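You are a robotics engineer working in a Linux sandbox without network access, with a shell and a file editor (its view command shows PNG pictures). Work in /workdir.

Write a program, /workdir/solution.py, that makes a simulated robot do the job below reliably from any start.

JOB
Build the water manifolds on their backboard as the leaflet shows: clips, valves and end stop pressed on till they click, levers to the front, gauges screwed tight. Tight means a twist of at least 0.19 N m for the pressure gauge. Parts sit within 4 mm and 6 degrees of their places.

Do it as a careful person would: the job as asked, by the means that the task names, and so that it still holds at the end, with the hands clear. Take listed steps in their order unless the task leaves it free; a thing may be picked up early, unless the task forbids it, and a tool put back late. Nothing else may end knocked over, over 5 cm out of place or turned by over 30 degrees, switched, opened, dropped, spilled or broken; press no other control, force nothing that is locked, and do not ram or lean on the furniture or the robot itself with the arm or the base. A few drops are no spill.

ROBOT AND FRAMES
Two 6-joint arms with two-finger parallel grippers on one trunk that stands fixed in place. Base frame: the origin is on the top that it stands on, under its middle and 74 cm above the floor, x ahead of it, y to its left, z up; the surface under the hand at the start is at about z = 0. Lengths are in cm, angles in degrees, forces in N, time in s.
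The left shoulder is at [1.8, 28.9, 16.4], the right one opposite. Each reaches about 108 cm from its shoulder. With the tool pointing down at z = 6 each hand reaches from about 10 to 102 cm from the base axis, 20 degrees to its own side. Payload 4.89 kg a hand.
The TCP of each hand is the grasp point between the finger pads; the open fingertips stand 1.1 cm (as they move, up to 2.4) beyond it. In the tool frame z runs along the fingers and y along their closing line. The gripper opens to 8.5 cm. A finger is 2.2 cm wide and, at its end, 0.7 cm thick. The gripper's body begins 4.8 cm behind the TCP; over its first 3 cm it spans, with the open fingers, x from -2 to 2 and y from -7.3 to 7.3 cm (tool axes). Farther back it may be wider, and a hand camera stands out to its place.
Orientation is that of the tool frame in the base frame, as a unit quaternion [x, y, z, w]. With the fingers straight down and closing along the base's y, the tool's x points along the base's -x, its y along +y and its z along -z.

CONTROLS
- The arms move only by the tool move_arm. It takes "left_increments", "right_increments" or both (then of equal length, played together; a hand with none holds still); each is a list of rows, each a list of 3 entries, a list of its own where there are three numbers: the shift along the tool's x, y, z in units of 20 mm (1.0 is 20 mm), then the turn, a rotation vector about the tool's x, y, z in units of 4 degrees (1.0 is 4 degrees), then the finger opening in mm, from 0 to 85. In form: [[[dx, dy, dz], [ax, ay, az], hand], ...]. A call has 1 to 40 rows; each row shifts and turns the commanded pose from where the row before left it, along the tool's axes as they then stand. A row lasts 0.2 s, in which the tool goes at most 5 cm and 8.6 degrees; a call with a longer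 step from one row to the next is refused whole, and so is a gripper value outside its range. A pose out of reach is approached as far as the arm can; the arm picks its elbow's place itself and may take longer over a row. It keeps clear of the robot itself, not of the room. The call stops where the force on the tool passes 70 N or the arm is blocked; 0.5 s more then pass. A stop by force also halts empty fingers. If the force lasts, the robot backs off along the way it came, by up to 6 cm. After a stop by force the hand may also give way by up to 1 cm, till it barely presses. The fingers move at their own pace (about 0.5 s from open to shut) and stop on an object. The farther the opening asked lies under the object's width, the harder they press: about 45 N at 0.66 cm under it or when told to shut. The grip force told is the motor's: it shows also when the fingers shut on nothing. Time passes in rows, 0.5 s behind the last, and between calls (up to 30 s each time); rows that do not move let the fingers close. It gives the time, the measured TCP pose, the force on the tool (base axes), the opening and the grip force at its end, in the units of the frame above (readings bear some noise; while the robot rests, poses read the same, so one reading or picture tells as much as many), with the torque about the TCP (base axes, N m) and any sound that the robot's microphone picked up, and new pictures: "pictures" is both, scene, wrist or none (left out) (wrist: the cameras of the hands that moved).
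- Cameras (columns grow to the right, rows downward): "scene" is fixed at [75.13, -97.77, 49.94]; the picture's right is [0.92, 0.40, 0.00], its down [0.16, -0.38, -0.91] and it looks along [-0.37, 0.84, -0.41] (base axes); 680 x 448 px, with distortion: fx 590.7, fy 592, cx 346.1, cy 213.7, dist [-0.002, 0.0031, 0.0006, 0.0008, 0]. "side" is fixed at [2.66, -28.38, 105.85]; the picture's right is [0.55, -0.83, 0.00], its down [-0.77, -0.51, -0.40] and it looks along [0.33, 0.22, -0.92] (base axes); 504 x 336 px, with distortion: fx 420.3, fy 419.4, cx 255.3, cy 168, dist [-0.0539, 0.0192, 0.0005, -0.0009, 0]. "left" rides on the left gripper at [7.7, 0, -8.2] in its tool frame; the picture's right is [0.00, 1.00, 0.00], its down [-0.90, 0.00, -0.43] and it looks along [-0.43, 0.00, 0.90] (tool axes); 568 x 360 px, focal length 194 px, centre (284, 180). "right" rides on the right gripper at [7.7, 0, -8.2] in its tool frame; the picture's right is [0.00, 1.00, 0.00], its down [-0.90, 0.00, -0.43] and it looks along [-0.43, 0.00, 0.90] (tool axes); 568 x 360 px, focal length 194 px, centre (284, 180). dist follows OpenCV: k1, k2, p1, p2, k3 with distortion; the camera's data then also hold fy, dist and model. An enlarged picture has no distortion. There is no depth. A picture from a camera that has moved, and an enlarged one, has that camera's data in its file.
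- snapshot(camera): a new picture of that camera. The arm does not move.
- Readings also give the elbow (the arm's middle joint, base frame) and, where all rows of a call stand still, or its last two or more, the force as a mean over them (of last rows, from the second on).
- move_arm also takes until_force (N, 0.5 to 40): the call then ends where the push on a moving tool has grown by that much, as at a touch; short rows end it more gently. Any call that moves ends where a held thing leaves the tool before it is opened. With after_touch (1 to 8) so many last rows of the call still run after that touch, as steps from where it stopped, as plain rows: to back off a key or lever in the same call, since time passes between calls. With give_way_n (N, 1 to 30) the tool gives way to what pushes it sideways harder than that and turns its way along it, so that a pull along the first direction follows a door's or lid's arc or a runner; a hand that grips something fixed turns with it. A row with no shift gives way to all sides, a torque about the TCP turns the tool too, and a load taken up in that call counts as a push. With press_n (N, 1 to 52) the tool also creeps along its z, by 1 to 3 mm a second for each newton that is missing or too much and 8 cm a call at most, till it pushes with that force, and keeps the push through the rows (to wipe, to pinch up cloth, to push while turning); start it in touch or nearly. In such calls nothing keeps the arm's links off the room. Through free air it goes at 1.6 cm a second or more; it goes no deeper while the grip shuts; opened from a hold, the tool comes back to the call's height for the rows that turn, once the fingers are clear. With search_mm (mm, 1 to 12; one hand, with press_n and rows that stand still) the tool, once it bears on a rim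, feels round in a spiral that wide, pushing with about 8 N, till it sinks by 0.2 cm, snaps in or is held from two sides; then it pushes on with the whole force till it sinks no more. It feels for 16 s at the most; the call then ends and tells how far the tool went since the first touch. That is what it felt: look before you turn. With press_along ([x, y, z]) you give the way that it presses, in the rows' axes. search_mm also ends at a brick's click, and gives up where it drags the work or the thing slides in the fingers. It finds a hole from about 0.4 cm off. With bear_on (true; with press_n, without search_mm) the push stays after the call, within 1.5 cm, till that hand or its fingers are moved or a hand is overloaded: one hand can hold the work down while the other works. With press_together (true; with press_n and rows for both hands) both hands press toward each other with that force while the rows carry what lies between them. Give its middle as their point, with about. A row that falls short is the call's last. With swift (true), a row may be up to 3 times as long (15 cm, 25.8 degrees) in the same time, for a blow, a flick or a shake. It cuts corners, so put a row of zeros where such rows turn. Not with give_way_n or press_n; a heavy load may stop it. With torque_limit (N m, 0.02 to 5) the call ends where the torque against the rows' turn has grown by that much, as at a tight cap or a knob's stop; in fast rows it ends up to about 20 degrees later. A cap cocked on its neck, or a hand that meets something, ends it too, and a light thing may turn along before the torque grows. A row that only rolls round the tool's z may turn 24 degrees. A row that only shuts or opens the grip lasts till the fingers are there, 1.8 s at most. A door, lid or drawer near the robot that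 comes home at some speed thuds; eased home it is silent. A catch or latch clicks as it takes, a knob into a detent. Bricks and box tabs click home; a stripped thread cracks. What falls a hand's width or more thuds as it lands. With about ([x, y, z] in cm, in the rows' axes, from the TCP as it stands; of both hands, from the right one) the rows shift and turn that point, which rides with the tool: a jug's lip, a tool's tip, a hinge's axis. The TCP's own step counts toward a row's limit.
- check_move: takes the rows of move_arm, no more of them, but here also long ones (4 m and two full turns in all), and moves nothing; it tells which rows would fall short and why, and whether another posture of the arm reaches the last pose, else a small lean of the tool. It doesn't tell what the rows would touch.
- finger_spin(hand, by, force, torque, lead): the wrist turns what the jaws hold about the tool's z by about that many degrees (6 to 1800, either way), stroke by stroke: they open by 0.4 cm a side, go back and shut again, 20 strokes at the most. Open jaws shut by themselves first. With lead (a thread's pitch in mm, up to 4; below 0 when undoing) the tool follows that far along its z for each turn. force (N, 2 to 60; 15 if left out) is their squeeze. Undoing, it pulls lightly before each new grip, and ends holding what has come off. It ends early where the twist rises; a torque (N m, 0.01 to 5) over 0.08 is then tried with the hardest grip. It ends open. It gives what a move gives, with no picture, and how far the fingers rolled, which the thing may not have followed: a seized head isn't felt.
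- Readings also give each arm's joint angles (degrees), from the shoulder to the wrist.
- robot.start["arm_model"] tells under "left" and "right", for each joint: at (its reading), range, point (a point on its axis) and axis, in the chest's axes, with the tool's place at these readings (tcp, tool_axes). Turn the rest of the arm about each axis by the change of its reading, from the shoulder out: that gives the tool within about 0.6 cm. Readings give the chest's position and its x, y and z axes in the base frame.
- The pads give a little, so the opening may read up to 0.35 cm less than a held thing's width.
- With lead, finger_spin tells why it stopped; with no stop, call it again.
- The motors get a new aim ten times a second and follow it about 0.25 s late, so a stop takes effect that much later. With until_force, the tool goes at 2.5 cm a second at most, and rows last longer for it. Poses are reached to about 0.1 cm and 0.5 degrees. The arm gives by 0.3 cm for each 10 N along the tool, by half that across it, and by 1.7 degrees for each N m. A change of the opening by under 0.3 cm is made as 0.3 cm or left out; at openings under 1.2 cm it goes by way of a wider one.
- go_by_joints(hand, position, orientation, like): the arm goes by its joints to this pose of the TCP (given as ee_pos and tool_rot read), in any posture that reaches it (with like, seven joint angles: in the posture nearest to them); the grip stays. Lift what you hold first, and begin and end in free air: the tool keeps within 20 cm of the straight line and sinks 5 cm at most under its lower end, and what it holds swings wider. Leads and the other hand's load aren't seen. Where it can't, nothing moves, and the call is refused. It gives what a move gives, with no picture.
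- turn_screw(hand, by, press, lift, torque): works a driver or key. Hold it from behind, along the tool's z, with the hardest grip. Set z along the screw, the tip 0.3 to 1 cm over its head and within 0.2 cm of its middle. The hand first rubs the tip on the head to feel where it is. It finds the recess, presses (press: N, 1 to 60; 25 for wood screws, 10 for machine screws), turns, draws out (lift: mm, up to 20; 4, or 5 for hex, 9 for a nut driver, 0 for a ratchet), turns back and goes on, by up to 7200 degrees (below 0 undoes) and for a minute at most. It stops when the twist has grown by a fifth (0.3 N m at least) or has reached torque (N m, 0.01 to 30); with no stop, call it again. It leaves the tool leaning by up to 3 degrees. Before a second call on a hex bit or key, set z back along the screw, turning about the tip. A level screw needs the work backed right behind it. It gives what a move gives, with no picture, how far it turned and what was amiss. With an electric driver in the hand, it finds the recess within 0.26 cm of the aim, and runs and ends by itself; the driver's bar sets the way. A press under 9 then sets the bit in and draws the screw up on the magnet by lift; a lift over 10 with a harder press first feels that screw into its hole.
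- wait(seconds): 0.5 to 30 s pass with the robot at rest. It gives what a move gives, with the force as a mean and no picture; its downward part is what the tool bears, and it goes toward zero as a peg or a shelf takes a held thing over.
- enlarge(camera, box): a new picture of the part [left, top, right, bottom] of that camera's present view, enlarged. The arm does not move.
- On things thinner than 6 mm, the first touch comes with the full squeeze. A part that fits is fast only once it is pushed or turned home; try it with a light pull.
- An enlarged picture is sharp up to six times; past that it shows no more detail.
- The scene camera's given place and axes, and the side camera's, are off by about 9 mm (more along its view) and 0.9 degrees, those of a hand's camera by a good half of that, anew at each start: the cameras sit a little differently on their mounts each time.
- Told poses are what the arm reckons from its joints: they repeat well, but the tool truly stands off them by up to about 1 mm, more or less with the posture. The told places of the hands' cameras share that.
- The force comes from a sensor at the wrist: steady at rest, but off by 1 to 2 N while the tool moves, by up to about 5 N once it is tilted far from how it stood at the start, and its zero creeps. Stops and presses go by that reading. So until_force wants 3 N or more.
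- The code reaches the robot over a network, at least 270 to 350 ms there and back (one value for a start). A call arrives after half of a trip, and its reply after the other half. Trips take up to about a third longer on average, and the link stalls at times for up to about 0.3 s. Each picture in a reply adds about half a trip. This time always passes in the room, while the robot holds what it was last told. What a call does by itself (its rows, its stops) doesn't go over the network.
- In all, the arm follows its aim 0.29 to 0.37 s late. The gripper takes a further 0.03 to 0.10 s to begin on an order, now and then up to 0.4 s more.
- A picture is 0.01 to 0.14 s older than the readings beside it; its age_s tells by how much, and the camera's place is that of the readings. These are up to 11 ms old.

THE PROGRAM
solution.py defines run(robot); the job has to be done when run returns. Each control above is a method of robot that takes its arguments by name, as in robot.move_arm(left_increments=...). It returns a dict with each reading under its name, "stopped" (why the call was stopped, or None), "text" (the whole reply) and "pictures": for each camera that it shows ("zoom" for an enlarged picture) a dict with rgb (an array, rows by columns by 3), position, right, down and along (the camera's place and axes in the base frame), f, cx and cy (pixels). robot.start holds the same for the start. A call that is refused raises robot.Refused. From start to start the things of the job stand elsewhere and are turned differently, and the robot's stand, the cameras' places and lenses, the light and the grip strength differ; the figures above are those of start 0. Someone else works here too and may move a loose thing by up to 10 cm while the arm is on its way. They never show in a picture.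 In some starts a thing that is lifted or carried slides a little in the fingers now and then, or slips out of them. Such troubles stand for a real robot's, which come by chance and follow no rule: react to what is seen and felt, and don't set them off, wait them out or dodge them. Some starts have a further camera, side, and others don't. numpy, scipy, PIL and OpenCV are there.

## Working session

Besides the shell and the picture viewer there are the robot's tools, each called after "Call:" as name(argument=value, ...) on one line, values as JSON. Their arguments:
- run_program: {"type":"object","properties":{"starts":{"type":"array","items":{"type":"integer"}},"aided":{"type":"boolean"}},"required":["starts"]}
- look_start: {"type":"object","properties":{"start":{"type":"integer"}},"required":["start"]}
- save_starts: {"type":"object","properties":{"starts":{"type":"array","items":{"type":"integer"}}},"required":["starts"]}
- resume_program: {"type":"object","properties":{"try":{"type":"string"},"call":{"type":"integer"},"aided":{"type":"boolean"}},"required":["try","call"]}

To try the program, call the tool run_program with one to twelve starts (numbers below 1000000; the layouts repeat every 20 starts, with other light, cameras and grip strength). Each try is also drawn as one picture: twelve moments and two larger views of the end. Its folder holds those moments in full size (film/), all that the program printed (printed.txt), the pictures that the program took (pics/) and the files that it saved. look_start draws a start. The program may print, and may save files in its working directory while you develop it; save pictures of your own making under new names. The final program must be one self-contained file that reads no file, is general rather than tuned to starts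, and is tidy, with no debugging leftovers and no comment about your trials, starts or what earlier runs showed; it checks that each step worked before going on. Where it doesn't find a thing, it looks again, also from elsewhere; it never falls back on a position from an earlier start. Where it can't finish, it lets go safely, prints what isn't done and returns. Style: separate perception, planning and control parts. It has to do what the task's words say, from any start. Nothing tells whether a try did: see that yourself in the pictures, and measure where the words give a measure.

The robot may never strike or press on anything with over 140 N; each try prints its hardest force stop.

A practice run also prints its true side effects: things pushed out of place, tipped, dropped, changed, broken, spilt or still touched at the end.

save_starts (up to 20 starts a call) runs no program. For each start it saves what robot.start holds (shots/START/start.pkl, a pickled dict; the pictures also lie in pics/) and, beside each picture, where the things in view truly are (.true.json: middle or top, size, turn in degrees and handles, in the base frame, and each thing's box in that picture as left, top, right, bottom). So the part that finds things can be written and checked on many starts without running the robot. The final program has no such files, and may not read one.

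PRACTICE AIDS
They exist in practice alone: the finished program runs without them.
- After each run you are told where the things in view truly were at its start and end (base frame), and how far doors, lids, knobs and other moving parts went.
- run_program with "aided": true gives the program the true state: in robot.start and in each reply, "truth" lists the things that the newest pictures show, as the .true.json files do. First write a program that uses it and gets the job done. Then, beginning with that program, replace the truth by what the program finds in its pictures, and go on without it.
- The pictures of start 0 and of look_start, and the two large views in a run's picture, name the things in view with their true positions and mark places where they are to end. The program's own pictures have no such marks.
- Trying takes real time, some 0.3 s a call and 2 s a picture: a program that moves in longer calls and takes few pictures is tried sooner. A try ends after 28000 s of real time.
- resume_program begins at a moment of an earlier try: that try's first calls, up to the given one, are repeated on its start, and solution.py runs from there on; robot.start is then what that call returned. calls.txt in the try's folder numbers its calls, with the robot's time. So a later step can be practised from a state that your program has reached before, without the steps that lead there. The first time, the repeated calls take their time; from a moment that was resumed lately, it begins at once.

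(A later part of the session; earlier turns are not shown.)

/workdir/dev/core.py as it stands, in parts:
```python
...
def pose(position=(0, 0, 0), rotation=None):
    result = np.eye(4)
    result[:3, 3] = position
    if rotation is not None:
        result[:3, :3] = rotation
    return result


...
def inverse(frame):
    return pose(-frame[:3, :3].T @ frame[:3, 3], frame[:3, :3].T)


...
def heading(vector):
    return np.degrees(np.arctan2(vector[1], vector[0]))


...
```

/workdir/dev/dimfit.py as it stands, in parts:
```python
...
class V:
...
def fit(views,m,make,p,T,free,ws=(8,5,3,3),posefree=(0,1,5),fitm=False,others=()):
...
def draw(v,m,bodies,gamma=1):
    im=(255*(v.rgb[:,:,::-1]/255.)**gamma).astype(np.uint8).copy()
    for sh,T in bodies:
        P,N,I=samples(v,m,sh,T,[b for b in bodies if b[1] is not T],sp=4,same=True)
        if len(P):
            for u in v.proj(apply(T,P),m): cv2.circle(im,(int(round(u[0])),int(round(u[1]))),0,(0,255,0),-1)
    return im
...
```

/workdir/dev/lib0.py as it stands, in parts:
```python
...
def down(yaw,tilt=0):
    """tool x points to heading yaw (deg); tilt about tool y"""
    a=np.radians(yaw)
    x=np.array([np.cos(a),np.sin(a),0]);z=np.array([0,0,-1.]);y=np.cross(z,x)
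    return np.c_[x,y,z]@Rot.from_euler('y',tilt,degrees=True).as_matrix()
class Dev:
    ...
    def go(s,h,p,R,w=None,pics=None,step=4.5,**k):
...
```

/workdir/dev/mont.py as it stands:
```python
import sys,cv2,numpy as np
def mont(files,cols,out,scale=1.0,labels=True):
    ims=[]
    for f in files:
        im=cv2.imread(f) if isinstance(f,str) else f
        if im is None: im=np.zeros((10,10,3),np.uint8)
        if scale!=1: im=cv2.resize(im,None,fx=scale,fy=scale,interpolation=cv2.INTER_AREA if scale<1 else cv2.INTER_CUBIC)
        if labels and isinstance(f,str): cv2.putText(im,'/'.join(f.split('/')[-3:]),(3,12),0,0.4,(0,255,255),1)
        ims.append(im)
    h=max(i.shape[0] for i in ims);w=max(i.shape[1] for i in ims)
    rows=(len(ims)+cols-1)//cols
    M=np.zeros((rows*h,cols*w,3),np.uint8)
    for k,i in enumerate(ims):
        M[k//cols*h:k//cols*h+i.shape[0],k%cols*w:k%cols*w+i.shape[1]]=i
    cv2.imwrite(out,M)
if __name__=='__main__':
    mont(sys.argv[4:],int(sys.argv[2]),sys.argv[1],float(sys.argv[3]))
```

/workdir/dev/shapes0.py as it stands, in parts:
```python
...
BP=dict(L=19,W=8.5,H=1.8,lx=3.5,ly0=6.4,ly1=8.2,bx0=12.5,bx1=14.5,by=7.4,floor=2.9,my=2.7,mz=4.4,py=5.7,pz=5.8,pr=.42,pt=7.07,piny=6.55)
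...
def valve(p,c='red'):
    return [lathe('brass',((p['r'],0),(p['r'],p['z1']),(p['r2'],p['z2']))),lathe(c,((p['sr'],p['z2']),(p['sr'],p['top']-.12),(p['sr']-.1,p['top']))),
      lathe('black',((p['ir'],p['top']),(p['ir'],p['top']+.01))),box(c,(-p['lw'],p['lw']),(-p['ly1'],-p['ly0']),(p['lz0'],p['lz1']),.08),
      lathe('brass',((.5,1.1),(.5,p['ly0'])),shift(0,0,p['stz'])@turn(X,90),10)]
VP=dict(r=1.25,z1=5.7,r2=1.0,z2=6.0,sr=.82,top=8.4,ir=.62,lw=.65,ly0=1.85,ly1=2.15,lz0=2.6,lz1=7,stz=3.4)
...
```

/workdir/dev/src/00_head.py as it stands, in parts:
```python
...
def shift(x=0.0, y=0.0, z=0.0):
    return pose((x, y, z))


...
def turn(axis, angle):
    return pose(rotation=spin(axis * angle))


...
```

```bash
cd /workdir; cat dev/shapes0.py; cat dev/dimfit.py; cat dev/lib0.py
```

```text
from core import *
def board(p):
    s=[box('wood',(-p['L'],p['L']),(-p['W'],p['W']),(0,p['H']))]
    for m,k in(('blue',-1),('red',1)):
        s.append(box(m,(-p['lx'],p['lx']),(k*p['ly0'],k*p['ly1']),(p['H'],p['H']+.02)))
    for a in(-1,1):
        xs=(a*p['bx0'],a*p['bx1'])
        s.append(box('black',xs,(-p['by'],p['by']),(p['H'],p['floor'])))
        s.append(Solid('black',[(x,k*y,z) for x in xs for k in(-1,1) for y,z in((p['my'],p['floor']),(p['my'],p['mz']-.3),(p['my']-.2,p['mz']))]))
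        for k in(-1,1):
            s.append(Solid('black',[(x,k*y,z) for x in xs for y,z in((p['py'],p['floor']),(p['py'],p['pz']-.5),(p['py']+.3,p['pz']),(p['by'],p['pz']),(p['by'],p['floor']))]))
            s.append(lathe('black',((p['pr'],p['pz']),(p['pr'],p['pt']-.2),(p['pr']-.13,p['pt'])),shift(a*13.5,k*p['piny']),12))
    return s
BP=dict(L=19,W=8.5,H=1.8,lx=3.5,ly0=6.4,ly1=8.2,bx0=12.5,bx1=14.5,by=7.4,floor=2.9,my=2.7,mz=4.4,py=5.7,pz=5.8,pr=.42,pt=7.07,piny=6.55)
def manifold(p,c='red'):
    h=p['h'];t=p['t'];top=h+t
    s=[box('steel',(-p['e0'],p['e0']),(-t,t),(h-t,top),.1)]
    for k in(-1,1):
        s.append(box(c,(k*p['e0'],k*p['e1']),(-p['c'],p['c']),(h-p['c'],h+p['c']),p['bev']))
    s.append(box(c,(-p['sx'],p['sx']),(-t-.02,-t),(h-p['sz'],h+p['sz'])))
    s.append(box(c,(p['l0'],p['l1']),(-p['lw'],p['lw']),(top,top+.02)))
    ax=shift(0,0,h)@turn(Y,-90)
    s.append(lathe('brass',((p['ih'],p['e1']),(p['ih'],p['i1'])),ax@turn(Z,0),6))
    s.append(lathe('brass',((p['ir'],p['i1']),(p['ir'],p['i2'])),ax))
    for x in(p['x1'],p['x2'],p['x3']):
        s.append(lathe('brass',((p['hr'],top),(p['hr'],p['hz'])),shift(x),6))
        s.append(lathe('copper',((p['sr'],p['hz']),(p['sr'],p['st']-.2),(p['sr']-.13,p['st'])),shift(x)))
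    s.append(lathe('brass',((p['gh'],top),(p['gh'],p['gz'])),shift(p['xg']),6))
    s.append(lathe('brass',((p['gr'],p['gz']),(p['gr'],p['gt']-.2),(p['gr']-.13,p['gt'])),shift(p['xg'])))
    return s
MP=dict(h=1.7,t=1.4,e0=14.6,e1=16.2,c=1.7,bev=.25,sx=11,sz=.5,l0=2.9,l1=6.3,lw=.8,ih=1.3,i1=17.2,ir=1.05,i2=18.7,x1=-9,x2=-4,x3=1,hr=1.2,hz=3.5,sr=.8,st=5.5,gh=1.2,gz=3.5,xg=8.3,gr=.62,gt=4.7)
def clip(p):
    s=[box('white',(-p['w'],p['w']),(-p['l'],p['l']),(0,p['h'])),box('white',(-p['rw'],p['rw']),(-p['rl'],p['rl']),(p['h'],p['rt']),.12)]
    for k in(-1,1): s.append(lathe('black',((p['hr'],p['h']),(p['hr'],p['h']+.01)),shift(0,k*p['hy']),12))
    return s
CP=dict(w=1,l=7.4,h=.8,rw=.68,rl=2.5,rt=2.2,hr=.46,hy=6.55)
def gauge(p):
    return [lathe('brass',((p['nr'],0),(p['nr'],p['nz']))),lathe('brass',((p['kr'],p['nz']),(p['kr'],p['b0']))),lathe('black',((p['br'],p['b0']),(p['br'],p['b1'])),sides=28),
      lathe('steel',((p['rr'],p['b1']),(p['rr'],p['top'])),sides=28),lathe('white',((p['dr'],p['top']),(p['dr'],p['top']+.01)),sides=28)]
GP=dict(nr=1.15,nz=1.3,kr=.9,b0=2.0,br=2.15,b1=3.85,rr=2.22,top=4.2,dr=1.96)
def valve(p,c='red'):
    return [lathe('brass',((p['r'],0),(p['r'],p['z1']),(p['r2'],p['z2']))),lathe(c,((p['sr'],p['z2']),(p['sr'],p['top']-.12),(p['sr']-.1,p['top']))),
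      lathe('black',((p['ir'],p['top']),(p['ir'],p['top']+.01))),box(c,(-p['lw'],p['lw']),(-p['ly1'],-p['ly0']),(p['lz0'],p['lz1']),.08),
      lathe('brass',((.5,1.1),(.5,p['ly0'])),shift(0,0,p['stz'])@turn(X,90),10)]
VP=dict(r=1.25,z1=5.7,r2=1.0,z2=6.0,sr=.82,top=8.4,ir=.62,lw=.65,ly0=1.85,ly1=2.15,lz0=2.6,lz1=7,stz=3.4)
def stop(p): return [lathe('brass',((p['r'],0),(p['r'],p['z1']),(p['r2'],p['top'])))]
SP=dict(r=1.25,z1=2.85,r2=1.12,top=3.0)
import sys;sys.path.insert(0,'/workdir/dev')
from shapes0 import *
import pickle
from sfm import told
from mont import mont
from scipy.optimize import least_squares
from scipy.ndimage import map_coordinates
class V:
    def __init__(s,e,mode='tcp'):
        p=e['pic'];s.rgb=p['rgb'];s.f,s.c=p['f'],np.array([p['cx'],p['cy']])-.5
        pos,C=told(e,mode);s.told=pose(pos,C);s.e=e;s.im=np.sqrt(s.rgb.astype(np.float32)/255)
        s.im=cv2.GaussianBlur(s.im,(0,0),.8)
    def cam(s,m): return s.told@pose(m[:3],spin(m[3:6]))
    def proj(s,P,m):
        q=apply(inverse(s.cam(m)),P);return q[:,:2]/q[:,2:]*s.f+s.c
def samples(v,m,shape,T,others=(),sp=6,same=False):
    eye=v.cam(m)[:3,3];le=apply(inverse(T),eye);px=np.linalg.norm(le)/v.f
    P=[];N=[];M=[];I=[]
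    for i,s in enumerate(shape):
        p,n=s.outline(le,sp*px);P.append(p);N.append(n);M+=[s.material]*len(p);I+=[i]*len(p)
    P=np.vstack(P);N=np.vstack(N);M=np.array(M);I=np.array(I)
    W=apply(T,P);WN=N@T[:3,:3].T
    bodies=[(shape,T)]+list(others)
    di,mi=cast(bodies,eye,unit(W-WN*px*1.5-eye));do,mo=cast(bodies,eye,unit(W+WN*px*2.5-eye))
    d=np.linalg.norm(W-eye,axis=1)
    uv=v.proj(W,m)
    ok=(mi==M)&(abs(di-d)<1.5)&((mo!=M)|same)&(do>d-1)&(uv>8).all(1)&(uv<np.array([560,352])).all(1)
    u0=(uv-v.c)/v.f
    ok&=~((u0[:,1]>.1)&(abs(u0[:,0])>.25))
    return P[ok],N[ok],I[ok]
def match(v,m,P,N,T,w):
    W=apply(T,P);uv=v.proj(W,m);n=unit(v.proj(W+.01*N@T[:3,:3].T,m)-uv)
    t=np.arange(-w-1,w+2);g=(uv[:,None]+n[:,None]*t[None,:,None]).astype(np.float32)
    pr=cv2.remap(v.im,g[...,0],g[...,1],cv2.INTER_LINEAR,borderMode=cv2.BORDER_REPLICATE)
    G=np.linalg.norm(pr[:,2:]-pr[:,:-2],axis=2)
    pk=(G[:,1:-1]>=G[:,2:])&(G[:,1:-1]>=G[:,:-2])
    sc=np.where(pk,np.minimum(G[:,1:-1],.15)*np.exp(-.5*(t[2:-2]/(w*.7))**2),0);k=sc.argmax(1)+1;r=np.arange(len(k))
    a,b,c=G[r,k-1],G[r,k],G[r,k+1];off=t[1:-1][k]+np.clip(.5*(a-c)/(a-2*b+c-1e-9),-.5,.5)
    return uv+n*off[:,None],n,(sc.max(1)>.02)
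def fit(views,m,make,p,T,free,ws=(8,5,3,3),posefree=(0,1,5),fitm=False,others=()):
    p=dict(p)
    for w in ws:
        shape=make(p);D=[]
        alt={k:make({**p,k:p[k]+.01}) for k in free}
        for v in views:
            P,N,I=samples(v,m,shape,T,others)
            if len(P)==0: continue
            q,n,ok=match(v,m,P,N,T,w);P,N,I,q,n=P[ok],N[ok],I[ok],q[ok],n[ok]
            # how each sample moves along its normal per parameter: change of the support function
            J=np.zeros((len(P),len(free)))
            for j,k in enumerate(free):
                for i in set(I):
                    s=I==i;J[s,j]=((N[s]@alt[k][i].corners.T).max(1)-(N[s]@shape[i].corners.T).max(1))/.01
            D.append((v,P,N,J,q,n))
        def un(x):
            d=np.zeros(6);d[list(posefree)]=x[:len(posefree)]
            return T@pose(d[:3],spin(d[3:])),x[len(posefree):len(posefree)+len(free)],m+(x[-6:] if fitm else 0)
        def res(x):
            T2,dp,m2=un(x)
            return np.concatenate([((v.proj(apply(T2,P+N*(J@dp)[:,None]),m2)-q)*n).sum(1) for v,P,N,J,q,n in D]+[x*1.5])
        r=least_squares(res,np.zeros(len(posefree)+len(free)+6*fitm),loss='cauchy',f_scale=max(1,w/4))
        T,dp,m=un(r.x)
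        for k,d in zip(free,dp): p[k]+=d
    print('med',np.median(abs(r.fun)).round(2),len(r.fun),T[:3,3].round(2),heading(T[:3,0]).round(2),m.round(3),{k:round(float(p[k]),2) for k in free})
    return T,p,m
def draw(v,m,bodies,gamma=1):
    im=(255*(v.rgb[:,:,::-1]/255.)**gamma).astype(np.uint8).copy()
    for sh,T in bodies:
        P,N,I=samples(v,m,sh,T,[b for b in bodies if b[1] is not T],sp=4,same=True)
        if len(P):
            for u in v.proj(apply(T,P),m): cv2.circle(im,(int(round(u[0])),int(round(u[1]))),0,(0,255,0),-1)
    return im
if __name__=='__main__':
    L3=[V(e) for e in pickle.load(open('runs/003_start0/log.pkl','rb'))];L=[V(e) for e in pickle.load(open('runs/004_start0/log.pkl','rb'))]
    m=np.array([-0.2041,0.3282,0.4748,0.021,0.4372,-0.0357])
    B=shift(38.545,-10.987)@turn(Z,-45)
    vs=L3[1:16:2]+L[9:17]+[L[k] for k in(1,2,5,7,8,18,19)]
    B,bp,m=fit(vs,m,board,BP,B,[k for k in BP if k not in('H','floor','L')],fitm=True)
    M=shift(28.6,-19.3)@turn(Z,-53)@shift(1.2)
    M,mp,_=fit(L[:9]+L3[1:16:2],m,manifold,MP,M,[k for k in MP])
    C,cp,_=fit([L[k] for k in(17,19,13,14,15)],m,clip,CP,shift(49.2,-29.8)@turn(Z,-53),list(CP))
    G,gp,_=fit(L[20:23],m,gauge,GP,shift(52,-44.4),list(GP),ws=(14,8,5,3),posefree=(0,1))
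    mont([draw(L[k],m,[(board(bp),B),(manifold(mp),M),(clip(cp),C),(gauge(gp),G)],.6 if k in(2,12,16,18,11) else 1) for k in(0,1,2,7,12,16,18,11,21)],3,'v/a.png')
import numpy as np, pickle
from scipy.spatial.transform import Rotation as Rot
CAM=np.array([7.7,0,-8.2])
def down(yaw,tilt=0):
    """tool x points to heading yaw (deg); tilt about tool y"""
    a=np.radians(yaw)
    x=np.array([np.cos(a),np.sin(a),0]);z=np.array([0,0,-1.]);y=np.cross(z,x)
    return np.c_[x,y,z]@Rot.from_euler('y',tilt,degrees=True).as_matrix()
class Dev:
    def __init__(s,robot):
        s.r=robot;s.last=robot.start;s.open={'left':85,'right':85};s.log=[]
    def pose(s,h):
        return np.array(s.last[h+'_ee_pos']),Rot.from_quat(s.last[h+'_tool_rot']).as_matrix()
    def rows(s,h,p,R,w=None,step=4.5,ang=8):
        p0,R0=s.pose(h)
        if w is None: w=s.open[h]
        rv=Rot.from_matrix(R0.T@R).as_rotvec()
        n=max(1,int(np.ceil(np.linalg.norm(p-p0)/step)),int(np.ceil(np.degrees(np.linalg.norm(rv))/ang)))
        rows=[];Rc=R0
        for i in range(n):
            rows.append([list(map(float,Rc.T@(p-p0)/n/2)),list(map(float,np.degrees(rv)/n/4)),w])
            Rc=Rc@Rot.from_rotvec(rv/n).as_matrix()
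        return rows
    def go(s,h,p,R,w=None,pics=None,step=4.5,**k):
        p=np.array(p,float)
        rows=s.rows(h,p,R,w,step)
        if w is not None: s.open[h]=w
        for i in range(0,len(rows),40):
            a={h+'_increments':rows[i:i+40]}
            if pics and i+40>=len(rows): a['pictures']=pics
            s.last=s.r.move_arm(**a,**k)
        q,Q=s.pose(h)
        print('go',h,p.round(2),'->',q,'rot err %.2f'%np.degrees(np.linalg.norm(Rot.from_matrix(Q.T@R).as_rotvec())),s.last['stopped'],s.last[h+'_joint angles'],s.last[h+'_contact_force'])
        if pics: s.keep(h,s.last['pictures'].get(h))
        return s.last
    def keep(s,h,pic,zoom=False):
        p,R=s.pose(h)
        s.log.append(dict(hand=h,p=p,R=R,pic=pic,zoom=zoom,width=s.last[h+'_gripper_width'],q=s.last[h+'_joint angles']))
    def aim(s,h,target,yaw,dist,tilt=0,pics='wrist',w=None):
        R=down(yaw,tilt)
        along=R@np.array([-0.431,0,0.9024])
        return s.go(h,np.array(target)-along*dist-R@CAM,R,pics=pics,w=w)
    def zoom(s,h,target,size):
        p,R=s.pose(h)
        c=R.T@(np.array(target)-p)-CAM
        x=c[1];y=c@[-.9024,0,-.431];z=c@[-.431,0,.9024]
        u=284+194*x/z;v=180+194*y/z;hw=194*size/2/z;hh=hw*360/568
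        box=[int(max(0,u-hw)),int(max(0,v-hh)),int(min(568,u+hw)),int(min(360,v+hh))]
        return s.box(h,box)
    def box(s,h,box):
        r=s.r.enlarge(camera=h,box=box)
        s.keep(h,r['pictures']['zoom'],True)
        print('zoom',len(s.log)-1,box,r['text'],r['pictures']['zoom']['rgb'].shape,[r['pictures']['zoom'][k] for k in('f','cx','cy')])
        return r
    def save(s,name='log.pkl'):
        pickle.dump(s.log,open(name,'wb'))
```

```bash
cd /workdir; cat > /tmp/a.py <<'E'
import sys;sys.path.insert(0,'/workdir/dev')
import pickle
from mont import mont
L=pickle.load(open('runs/004_start0/log.pkl','rb'));L6=pickle.load(open('runs/006_start0/log.pkl','rb'))
ims=[L[k]['pic']['rgb'][:,:,::-1] for k in (23,24,26,28,30,32)]+[L6[k]['pic']['rgb'][:,:,::-1] for k in (11,18,20)]
mont(ims,3,'v/a.png')
E
python3 /tmp/a.py; cat dev/mont.py; ls runs/005_start2 runs/005_start2/pics
```

```text
import sys,cv2,numpy as np
def mont(files,cols,out,scale=1.0,labels=True):
    ims=[]
    for f in files:
        im=cv2.imread(f) if isinstance(f,str) else f
        if im is None: im=np.zeros((10,10,3),np.uint8)
        if scale!=1: im=cv2.resize(im,None,fx=scale,fy=scale,interpolation=cv2.INTER_AREA if scale<1 else cv2.INTER_CUBIC)
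        if labels and isinstance(f,str): cv2.putText(im,'/'.join(f.split('/')[-3:]),(3,12),0,0.4,(0,255,255),1)
        ims.append(im)
    h=max(i.shape[0] for i in ims);w=max(i.shape[1] for i in ims)
    rows=(len(ims)+cols-1)//cols
    M=np.zeros((rows*h,cols*w,3),np.uint8)
    for k,i in enumerate(ims):
        M[k//cols*h:k//cols*h+i.shape[0],k%cols*w:k%cols*w+i.shape[1]]=i
    cv2.imwrite(out,M)
if __name__=='__main__':
    mont(sys.argv[4:],int(sys.argv[2]),sys.argv[1],float(sys.argv[3]))
runs/005_start2:
calls.txt
film
film.png
log.pkl
pics
printed.txt
solution.py

runs/005_start2/pics:
000_left.json
000_left.png
000_right.json
000_right.png
000_scene.json
000_scene.png
000_side.json
000_side.png
003_left.json
003_left.png
005_zoom.json
005_zoom.png
006_right.json
006_right.png
007_zoom.json
007_zoom.png
012_zoom.json
012_zoom.png
016_zoom.json
016_zoom.png
```

View /workdir/v/a.png

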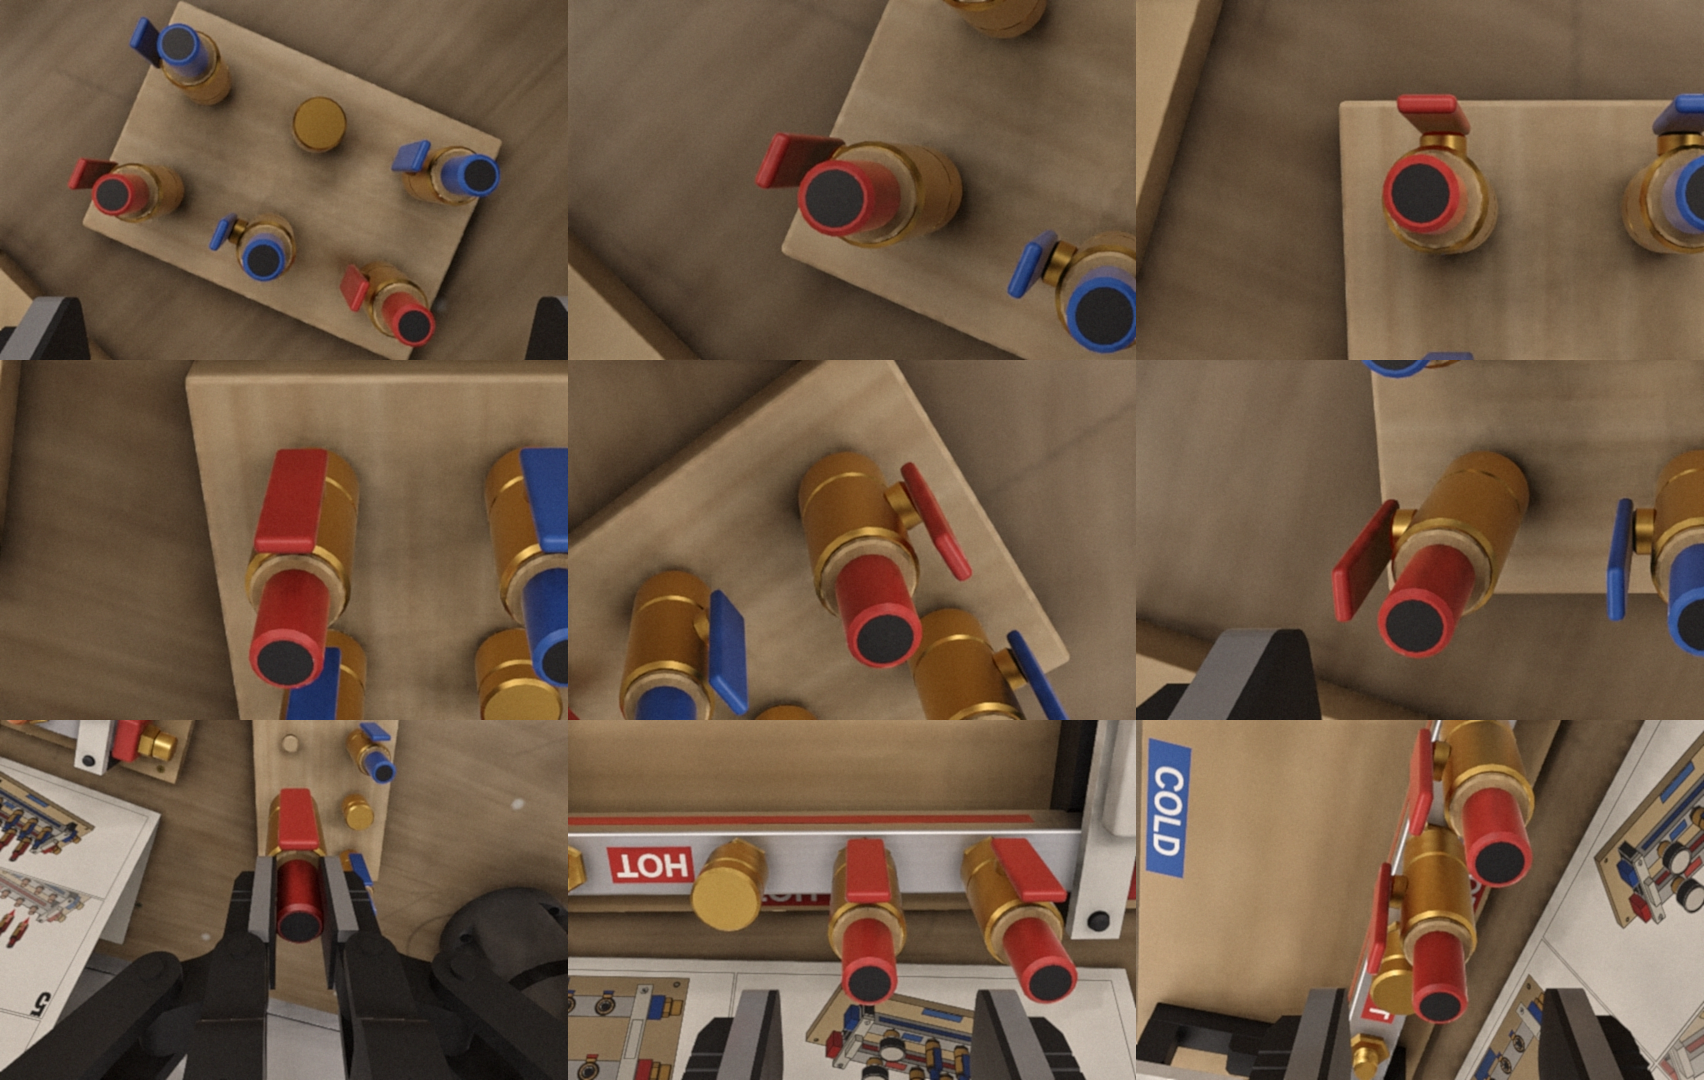

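```bash
cd /workdir; python3 dev/mont.py v/a.png 3 1 runs/005_start2/pics/003_left.png runs/005_start2/pics/005_zoom.png runs/005_start2/pics/006_right.png runs/005_start11/pics/00[3-9]_{left,right}.png runs/005_start28/pics/00[3-9]_{left,right}.png runs/005_start28/pics/005_zoom.png 2>&1; ls runs/005_start11/pics runs/005_start28/pics; cat shots/2/pics/000_scene.true.json | head -c 2500
```

```text
[ WARN:0@0.056] global loadsave.cpp:275 findDecoder imread_('runs/005_start28/pics/005_zoom.png'): can't open/read file: check file path/integrity
runs/005_start11/pics:
000_left.json
000_left.png
000_right.json
000_right.png
000_scene.json
000_scene.png
000_side.json
000_side.png
004_left.json
004_left.png
005_zoom.json
005_zoom.png
006_right.json
006_right.png
008_zoom.json
008_zoom.png
013_zoom.json
013_zoom.png
016_zoom.json
016_zoom.png

runs/005_start28/pics:
000_left.json
000_left.png
000_right.json
000_right.png
000_scene.json
000_scene.png
000_side.json
000_side.png
003_left.json
003_left.png
004_zoom.json
004_zoom.png
006_right.json
006_right.png
007_zoom.json
007_zoom.png
012_zoom.json
012_zoom.png
015_zoom.json
015_zoom.png
{"time_s": 0.0, "things": [{"name": "hot manifold", "centre": [28.7, 19.8, 2.8], "size": [35.0, 3.4, 5.5], "yaw": -133.0, "tilt": 0, "foot_top_z": [0.0, 5.5], "box": [309, 204, 439, 317]}, {"name": "cold manifold", "centre": [20.6, 26.5, 2.8], "size": [35.0, 3.4, 5.5], "yaw": -146.0, "tilt": 0, "foot_top_z": [0.0, 5.5], "box": [358, 222, 524, 327]}, {"name": "saddle clip", "centre": [20.4, -8.8, 1.1], "size": [2.0, 14.8, 2.2], "yaw": -126.0, "tilt": 0, "foot_top_z": [0.0, 2.2], "box": [350, 178, 424, 198]}, {"name": "saddle clip", "centre": [26.4, -7.0, 1.1], "size": [2.0, 14.8, 2.2], "yaw": -138.0, "tilt": 0, "foot_top_z": [0.0, 2.2], "box":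 [329, 183, 379, 199]}, {"name": "ball valve", "centre": [55.7, 46.7, 6.0], "size": [2.5, 3.4, 8.4], "yaw": -164.0, "tilt": 0, "foot_top_z": [1.8, 10.2], "box": [171, 324, 202, 403]}, {"name": "ball valve", "centre": [51.6, 39.2, 6.0], "size": [2.5, 3.4, 8.4], "yaw": -164.0, "tilt": 0, "foot_top_z": [1.8, 10.2], "box": [212, 282, 238, 354]}, {"name": "ball valve", "centre": [59.1, 35.1, 6.0], "size": [2.5, 3.4, 8.4], "yaw": -164.0, "tilt": 0, "foot_top_z": [1.8, 10.2], "box": [145, 271, 173, 341]}, {"name": "ball valve", "centre": [47.5, 44.7, 2.9], "size": [2.5, 3.4, 8.4], "yaw": 173.0, "tilt": 90, "foot_top_z": [1.2, 4.6], "box": [252, 336, 285, 399]}, {"name": "ball valve", "centre": [53.3, 33.5, 6.0], "size": [2.5, 3.4, 8.4], "yaw": -164.0, "tilt": 0, "foot_top_z": [1.8, 10.2], "box": [197, 259, 218, 328]}, {"name": "end stop", "centre": [57.5, 40.5, 3.3], "size": [2.5, 2.5, 3.0], "yaw": -164.0, "tilt": 0, "foot_top_z": [1.8, 4.8], "box": [161, 336, 174, 370]}, {"name": "pressure gauge", "centre": [-0.8, -10.9, 2.1], "size": [4.2, 4.2, 4.2], "yaw": -168.0, "tilt": 0, "foot_top_z": [0.0, 4.2]}, {"name": "pressure gauge", "centre": [6.2, -14.9, 2.1], "size": [4.2, 4.2, 4.2], "yaw": -135.0, "tilt": 0, "foot_top_z": [0.0, 4.2], "box": [435, 151, 456, 177]}, {"name": "manifold leaflet", "centre": [56.6, 2.2, 13.3], "size": [42.0, 19.3, 26.5], "yaw": -134.0, "tilt": 0, "foot_top_z": [0.0, 26.5], "box": [21, 53, 312, 307]}, {"name": "valve block", "centre": [54.6, 39.6, 1.4], "size": [12.5, 18.0, 2.8], "yaw": -164.0, "tilt": 0, "foot_top_z": [0.0, 2.8], "box": [131, 314, 285, 438]}]}
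```

View /workdir/v/a.png

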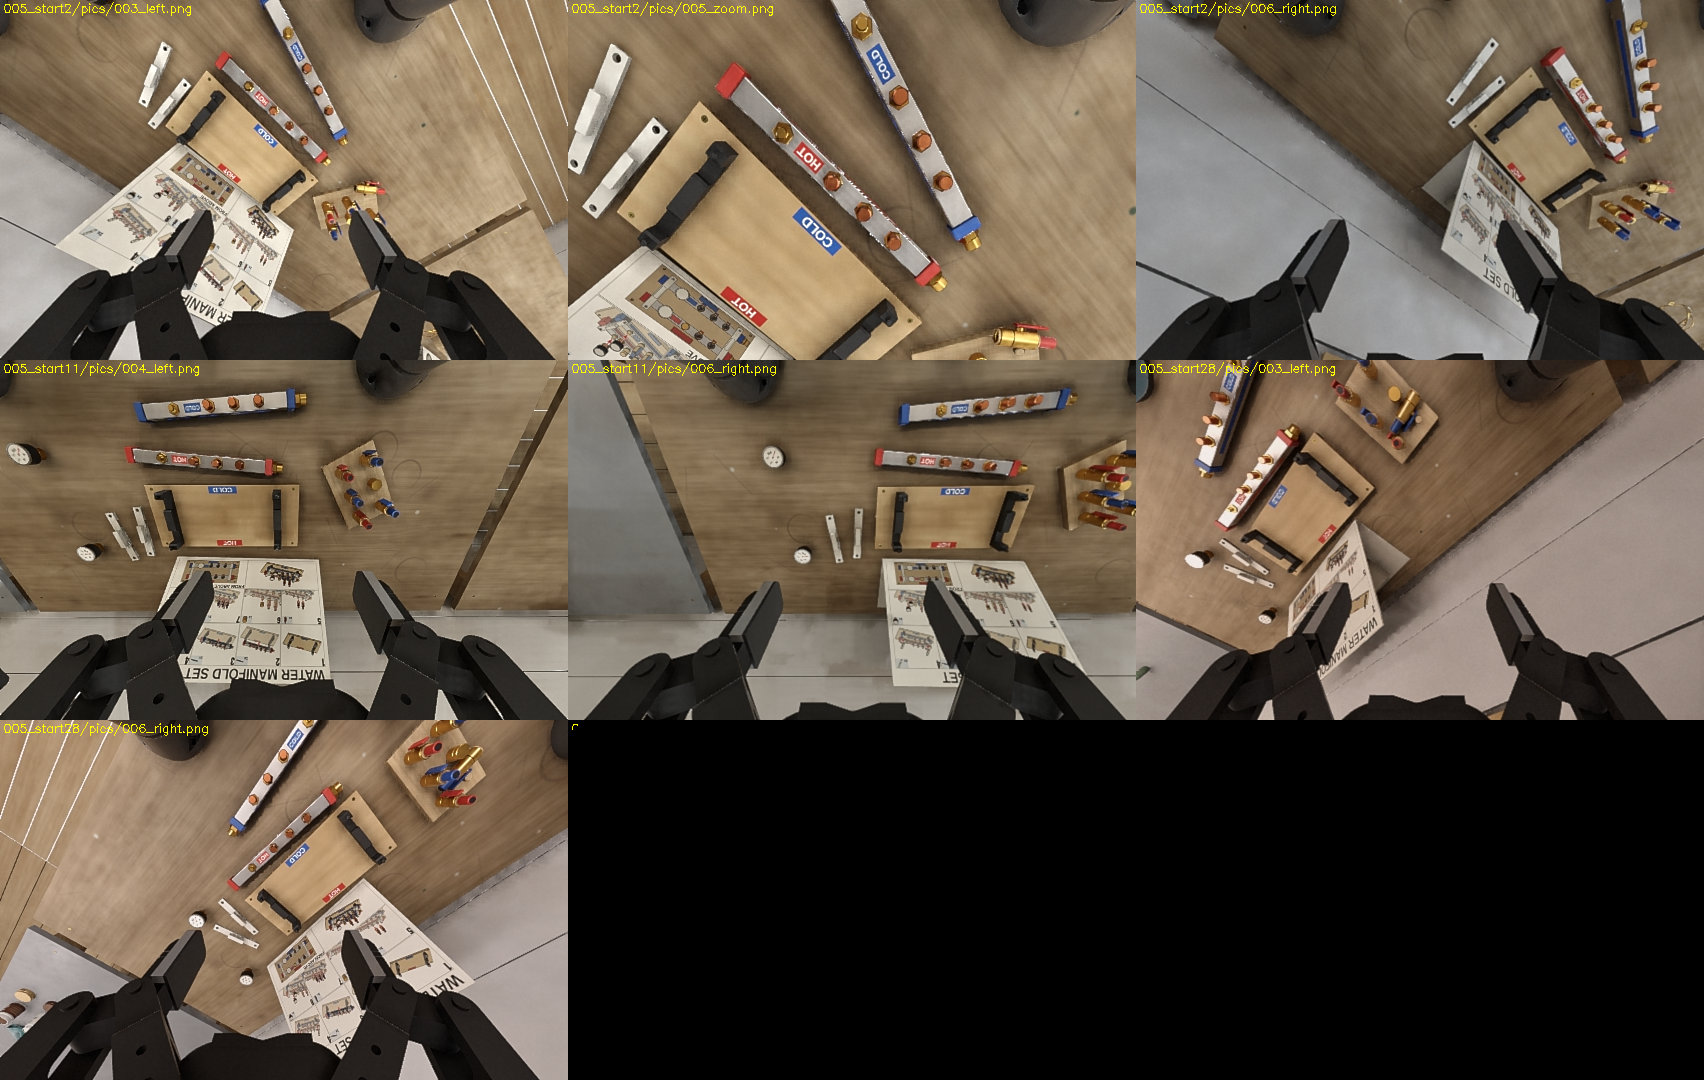

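```bash
cd /workdir; sed -n 1,14p dev/sfm.py; cat > /tmp/a.py <<'E'
import sys;sys.path.insert(0,'/workdir/dev')
import pickle,numpy as np
from core import *
np.set_printoptions(precision=3,suppress=True,linewidth=150)
L=pickle.load(open('runs/003_start0/log.pkl','rb'))
for e in L[:16]:
    p=e['pic'];C=pose(p['position'],np.c_[p['right'],p['down'],p['along']]);T=pose(e['p'],e['R']);M=inverse(T)@C
    print(e['zoom'],e['p'],round(heading(e['R'][:,0])),M[:3,3],M[:3,2],p['position'])
s=pickle.load(open('shots/0/start.pkl','rb'));print(s.keys());import json;print(json.dumps(s['arm_model']['left']))
E
python3 /tmp/a.py
```

```text
import pickle,cv2,numpy as np,sys
from scipy.spatial.transform import Rotation as Rot
from scipy.optimize import least_squares
def told(e,mode):
    p=e['pic'];C=np.c_[p['right'],p['down'],p['along']]
    U,_,V=np.linalg.svd(C);C=U@V
    pos=np.array(p['position'],float)
    if mode=='tcp':
        R=C@np.array([[0,1,0],[-.9024,0,-.431],[-.431,0,.9024]])
        pos=e['p']+R@np.array([7.7,0,-8.2])
    return pos,C
def cam(e,x,mode='cam'):
    pos,C=told(e,mode)
    return pos+C@x[:3],C@Rot.from_rotvec(np.radians(x[3:6])).as_matrix()
False [ 30.26 -11.03  28.11] 180 [ 7.61  -0.003 -8.19 ] [-0.431 -0.     0.902] [ 22.65 -11.    36.3 ]
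True [ 30.26 -11.03  28.11] 180 [ 7.58  -0.053 -8.23 ] [-0.431  0.003  0.902] [ 22.68 -11.05  36.34]
False [ 33.23 -16.19  26.22] -138 [ 7.633 -0.071 -8.21 ] [-0.43  -0.     0.903] [ 27.66 -21.41  34.43]
True [ 33.23 -16.19  26.22] -138 [ 7.613 -0.049 -8.22 ] [-0.43  -0.002  0.903] [ 27.66 -21.38  34.44]
False [41.38 -8.86 27.29] -138 [ 7.684 -0.076 -8.246] [-0.431  0.     0.903] [ 38.8  -11.2   38.01]
True [41.38 -8.86 27.29] -138 [ 7.716 -0.085 -8.231] [-0.432  0.001  0.902] [ 38.78 -11.23  38.01]
False [33.72 -5.23 26.37] 132 [ 7.668  0.049 -8.18 ] [-0.432  0.001  0.902] [28.59  0.47 34.55]
True [33.72 -5.23 26.37] 132 [ 7.647  0.043 -8.19 ] [-0.431  0.001  0.902] [28.6   0.45 34.56]
False [ 41.12 -13.41  27.34] 132 [ 7.655  0.052 -8.229] [-0.431 -0.001  0.902] [ 38.85 -10.87  38.05]
True [ 41.12 -13.41  27.34] 132 [ 7.652  0.129 -8.196] [-0.434 -0.003  0.901] [ 38.9  -10.81  38.02]
False [ 25.08 -10.97  25.68] 180 [ 7.614  0.022 -8.19 ] [-0.432 -0.     0.902] [ 15.91 -10.87  32.08]
True [ 25.08 -10.97  25.68] 180 [ 7.581  0.032 -8.204] [-0.43  -0.001  0.903] [ 15.94 -10.86  32.1 ]
False [ 39.01 -14.4   27.25] -90 [ 7.711 -0.093 -8.181] [-0.43  -0.     0.903] [ 39.17 -20.55  36.66]
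True [ 39.01 -14.4   27.25] -90 [ 7.699 -0.063 -8.173] [-0.43  -0.002  0.903] [ 39.14 -20.54  36.65]
False [ 38.05 -11.88  19.52] -138 [ 7.641 -0.071 -8.213] [-0.43  -0.001  0.903] [ 33.56 -16.02  28.93]
True [ 38.05 -11.88  19.52] -138 [ 7.658 -0.085 -8.23 ] [-0.431 -0.001  0.902] [ 33.56 -16.04  28.95]
dict_keys(['stopped', 'text', 'time_s', 'left_ee_pos', 'left_tool_rot', 'left_contact_force', 'left_moment', 'left_gripper_width', 'left_grip_force', 'left_joint angles', 'left_elbow', 'right_ee_pos', 'right_tool_rot', 'right_contact_force', 'right_moment', 'right_gripper_width', 'right_grip_force', 'right_joint angles', 'right_elbow', 'chest position', 'chest axes', 'pictures', 'arm_model'])
{"at": [17.92, -5.35, 0.0, 97.14, 91.77, 90.0, 17.88], "range": [[-170.0, 170.0], [-95.0, 112.0], [0.0, 0.0], [2.0, 164.0], [-66.0, 273.0], [-170.0, 170.0], [-175.0, 175.0]], "point": [[6.0, 42.0, 0.0], [1.75, 28.87, 0.0], [1.75, 28.87, 0.0], [2.01, 42.55, 42.32], [39.29, 30.5, 41.1], [35.38, 18.42, 41.1], [44.9, 15.34, 31.09]], "axis": [[0.0, 0.0, -1.0], [0.3076, 0.9515, 0.0], [0.0, 0.0, 0.0], [0.3076, 0.9515, 0.0], [-0.3076, -0.9515, 0.0], [0.9515, -0.3076, -0.0002], [0.0002, 0.0, 1.0]], "slides": [false, false, false, false, false, false, false], "tcp": [44.89, 15.34, 16.89], "tool_axes": [[-1.0, 0.0006, 0.0002], [0.0006, 1.0, 0.0], [-0.0002, 0.0, -1.0]]}
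```

```bash
cd /workdir; cat > /tmp/a.py <<'E'
import sys;sys.path.insert(0,'/workdir/dev')
from dimfit import *
np.set_printoptions(precision=3,suppress=True,linewidth=150)
BP2=dict(BP,my=2.8,mz=4.43,py=5.7,pz=5.9,pr=.43,pt=7.2,floor=3.2)
l3=pickle.load(open('runs/003_start0/log.pkl','rb'));l4=pickle.load(open('runs/004_start0/log.pkl','rb'));l6=pickle.load(open('runs/006_start0/log.pkl','rb'))
for mode in('tcp','cam'):
    vs=[V(e,mode) for e in l3[1:16:2]+l4[9:17]]
    m=np.array([-0.22,0.36,0.44,0.07,0.46,-0.02]);B=shift(38.545,-10.987)@turn(Z,-45)
    B,bp,m=fit(vs,m,board,BP2,B,[],fitm=True,ws=(5,3,3))
# left hand
for mode in('tcp','cam'):
    vs=[V(e,mode) for e in l6[7:11]]
    B2,bp,ml=fit(vs,np.zeros(6),board,BP2,B,[],fitm=True,ws=(25,18,12,8,5,3,3))
    vs=[V(e,mode) for e in l4[23:33]]
    import json
    th=[t for t in json.load(open('shots/0/pics/000_scene.true.json'))['things'] if t['name'] in('ball valve','end stop','valve block')]
    if mode=='tcp': print([(t['name'][:4],t['centre'],t['yaw']) for t in th])
    Ts=[shift(*t['centre'][:2],1.8)@turn(Z,t['yaw'])@shift(0,.45) for t in th if t['name']=='ball valve']
    out=[]
    for T in Ts[:2]:
        T,vp,_=fit(vs,ml,valve,VP,T,[],ws=(14,8,5,3))
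        T,vp,_=fit(vs,ml,valve,VP,T,[k for k in VP if k!='r2'],ws=(8,5,3,3))
        out.append((valve(vp),T))
mont([draw(vs[k],ml,out) for k in(1,3,5,6,7,9)],3,'v/a.png')
E
python3 /tmp/a.py
```

```text
med 0.31 3886 [ 38.54 -11.01   0.  ] -44.97 [-0.26   0.374  0.375  0.087  0.521 -0.022] {}
med 0.28 3883 [ 38.63 -11.01   0.  ] -44.98 [-0.243  0.427  0.389  0.164  0.496 -0.021] {}
med 0.39 939 [ 38.52 -10.96   0.  ] -44.64 [-0.634  0.207  0.388  0.425  0.376 -0.273] {}
[('ball', [14.1, 11.2, 6.0], -24.0), ('ball', [22.0, 14.3, 6.0], -24.0), ('ball', [18.9, 22.2, 6.0], -24.0), ('ball', [19.6, 8.8, 6.0], -24.0), ('ball', [24.4, 19.8, 6.0], -24.0), ('end ', [16.7, 17.1, 3.3], -24.0), ('valv', [19.4, 15.9, 1.4], -24.0)]
med 0.92 500 [14.35 11.68  1.8 ] -22.13 [-0.634  0.207  0.388  0.425  0.376 -0.273] {}
med 0.72 535 [14.38 11.62  1.8 ] -23.13 [-0.634  0.207  0.388  0.425  0.376 -0.273] {'r': 1.21, 'z1': 5.7, 'z2': 6.0, 'sr': 0.77, 'top': 8.53, 'ir': 0.58, 'lw': 0.61, 'ly0': 1.75, 'ly1': 2.11, 'lz0': 2.5, 'lz1': 7.13, 'stz': 3.03}
med 0.97 613 [22.22 14.71  1.8 ] -22.65 [-0.634  0.207  0.388  0.425  0.376 -0.273] {}
med 0.68 647 [22.21 14.67  1.8 ] -23.55 [-0.634  0.207  0.388  0.425  0.376 -0.273] {'r': 1.21, 'z1': 5.78, 'z2': 6.2, 'sr': 0.79, 'top': 8.56, 'ir': 0.59, 'lw': 0.62, 'ly0': 1.75, 'ly1': 2.1, 'lz0': 2.68, 'lz1': 7.27, 'stz': 3.33}
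med 0.37 933 [ 38.52 -10.97   0.  ] -44.2 [-0.691  0.246  0.283  0.442  0.467 -0.707] {}
med 0.89 487 [14.35 11.62  1.8 ] -21.78 [-0.691  0.246  0.283  0.442  0.467 -0.707] {}
med 0.63 519 [14.38 11.58  1.8 ] -22.96 [-0.691  0.246  0.283  0.442  0.467 -0.707] {'r': 1.21, 'z1': 5.63, 'z2': 5.97, 'sr': 0.78, 'top': 8.47, 'ir': 0.58, 'lw': 0.62, 'ly0': 1.75, 'ly1': 2.13, 'lz0': 2.47, 'lz1': 7.05, 'stz': 3.09}
med 1.03 623 [22.23 14.71  1.8 ] -22.89 [-0.691  0.246  0.283  0.442  0.467 -0.707] {}
med 0.74 656 [22.23 14.68  1.8 ] -23.71 [-0.691  0.246  0.283  0.442  0.467 -0.707] {'r': 1.22, 'z1': 5.77, 'z2': 6.21, 'sr': 0.79, 'top': 8.54, 'ir': 0.59, 'lw': 0.63, 'ly0': 1.75, 'ly1': 2.09, 'lz0': 2.63, 'lz1': 7.22, 'stz': 3.26}
```

View /workdir/v/a.png

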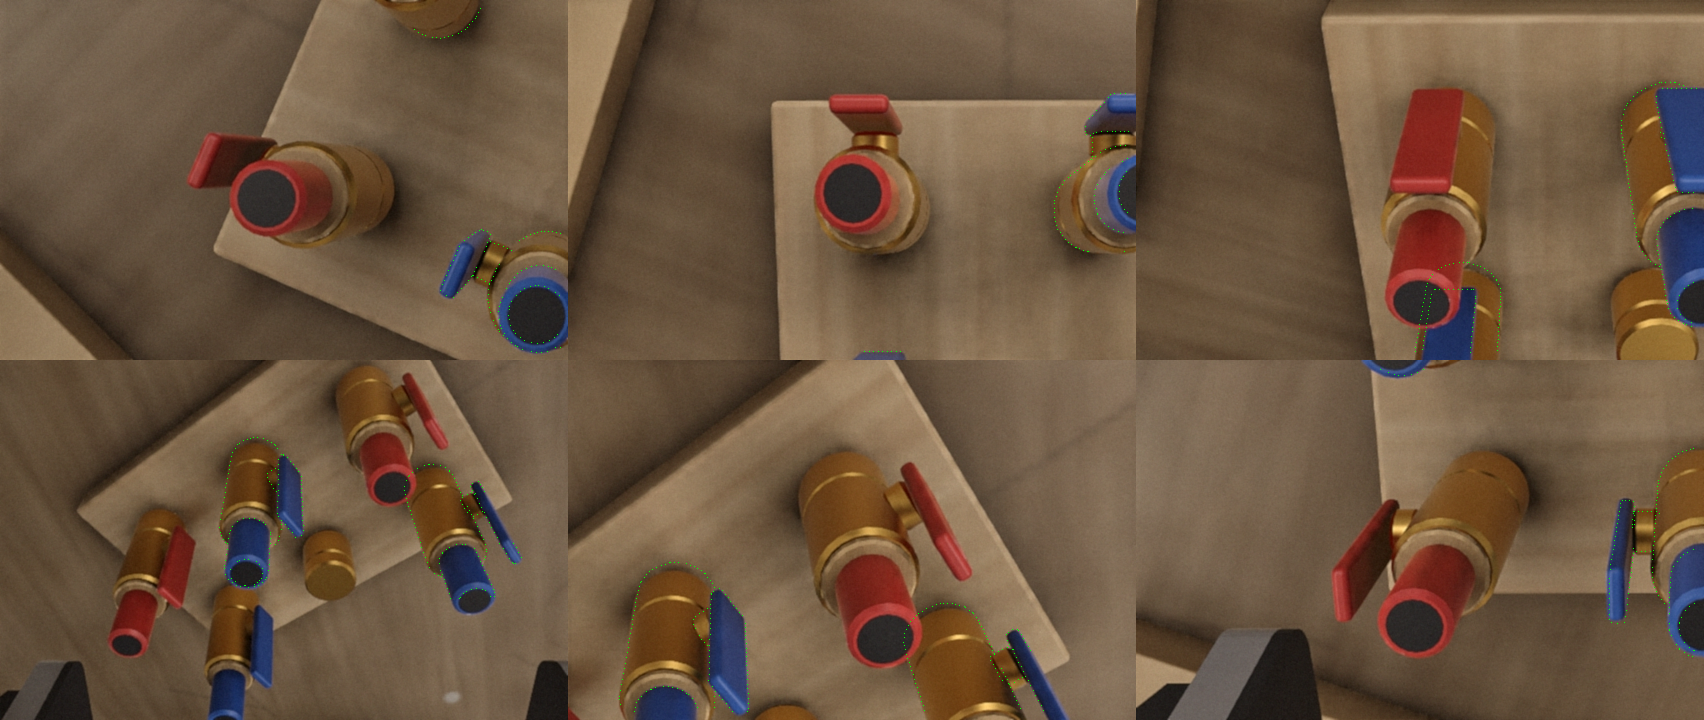

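```bash
cd /workdir
cat > dev/e6.py <<'E'
def run(robot):
    d=Dev(robot);out=[]
    sc=robot.start['pictures']['scene']
    def shot(size):
        p,R=d.pose('right');c=p+[0,0,size*.3]-np.array(sc['position']);x,y,z=c@sc['right'],c@sc['down'],c@sc['along']
        u,v=sc['cx']+sc['f']*x/z,sc['cy']+sc['f']*y/z;h=sc['f']*size/2/z
        r=robot.enlarge(camera='scene',box=[int(u-h*1.5),int(max(0,v-h)),int(u+h*1.5),int(v+h)])
        out.append((p,R,d.last['right_gripper_width'],r['pictures']['zoom']));return r
    d.go('right',[45,-35,28],down(-156),30);r=shot(22);print(list(r.keys()),list(r['pictures']['zoom'].keys()));shot(40)
    d.go('right',[45,-35,28],down(170),30)
    d.go('right',[45,-35,28],down(116),30);shot(22)
    for w in(0,55,85):
        d.go('right',[45,-35,28],down(116),w);d.last=robot.wait(seconds=1);shot(22)
    pickle.dump(out,open('sil.pkl','wb'))
    r=robot.check_move(right_increments=[[[0,0,10],[0,0,0],85],[[0,-30,0],[0,0,0],85]]);print(r.keys(),r['text'])
E
cat dev/lib0.py dev/e6.py > solution.py
```

```text
(no output)
```

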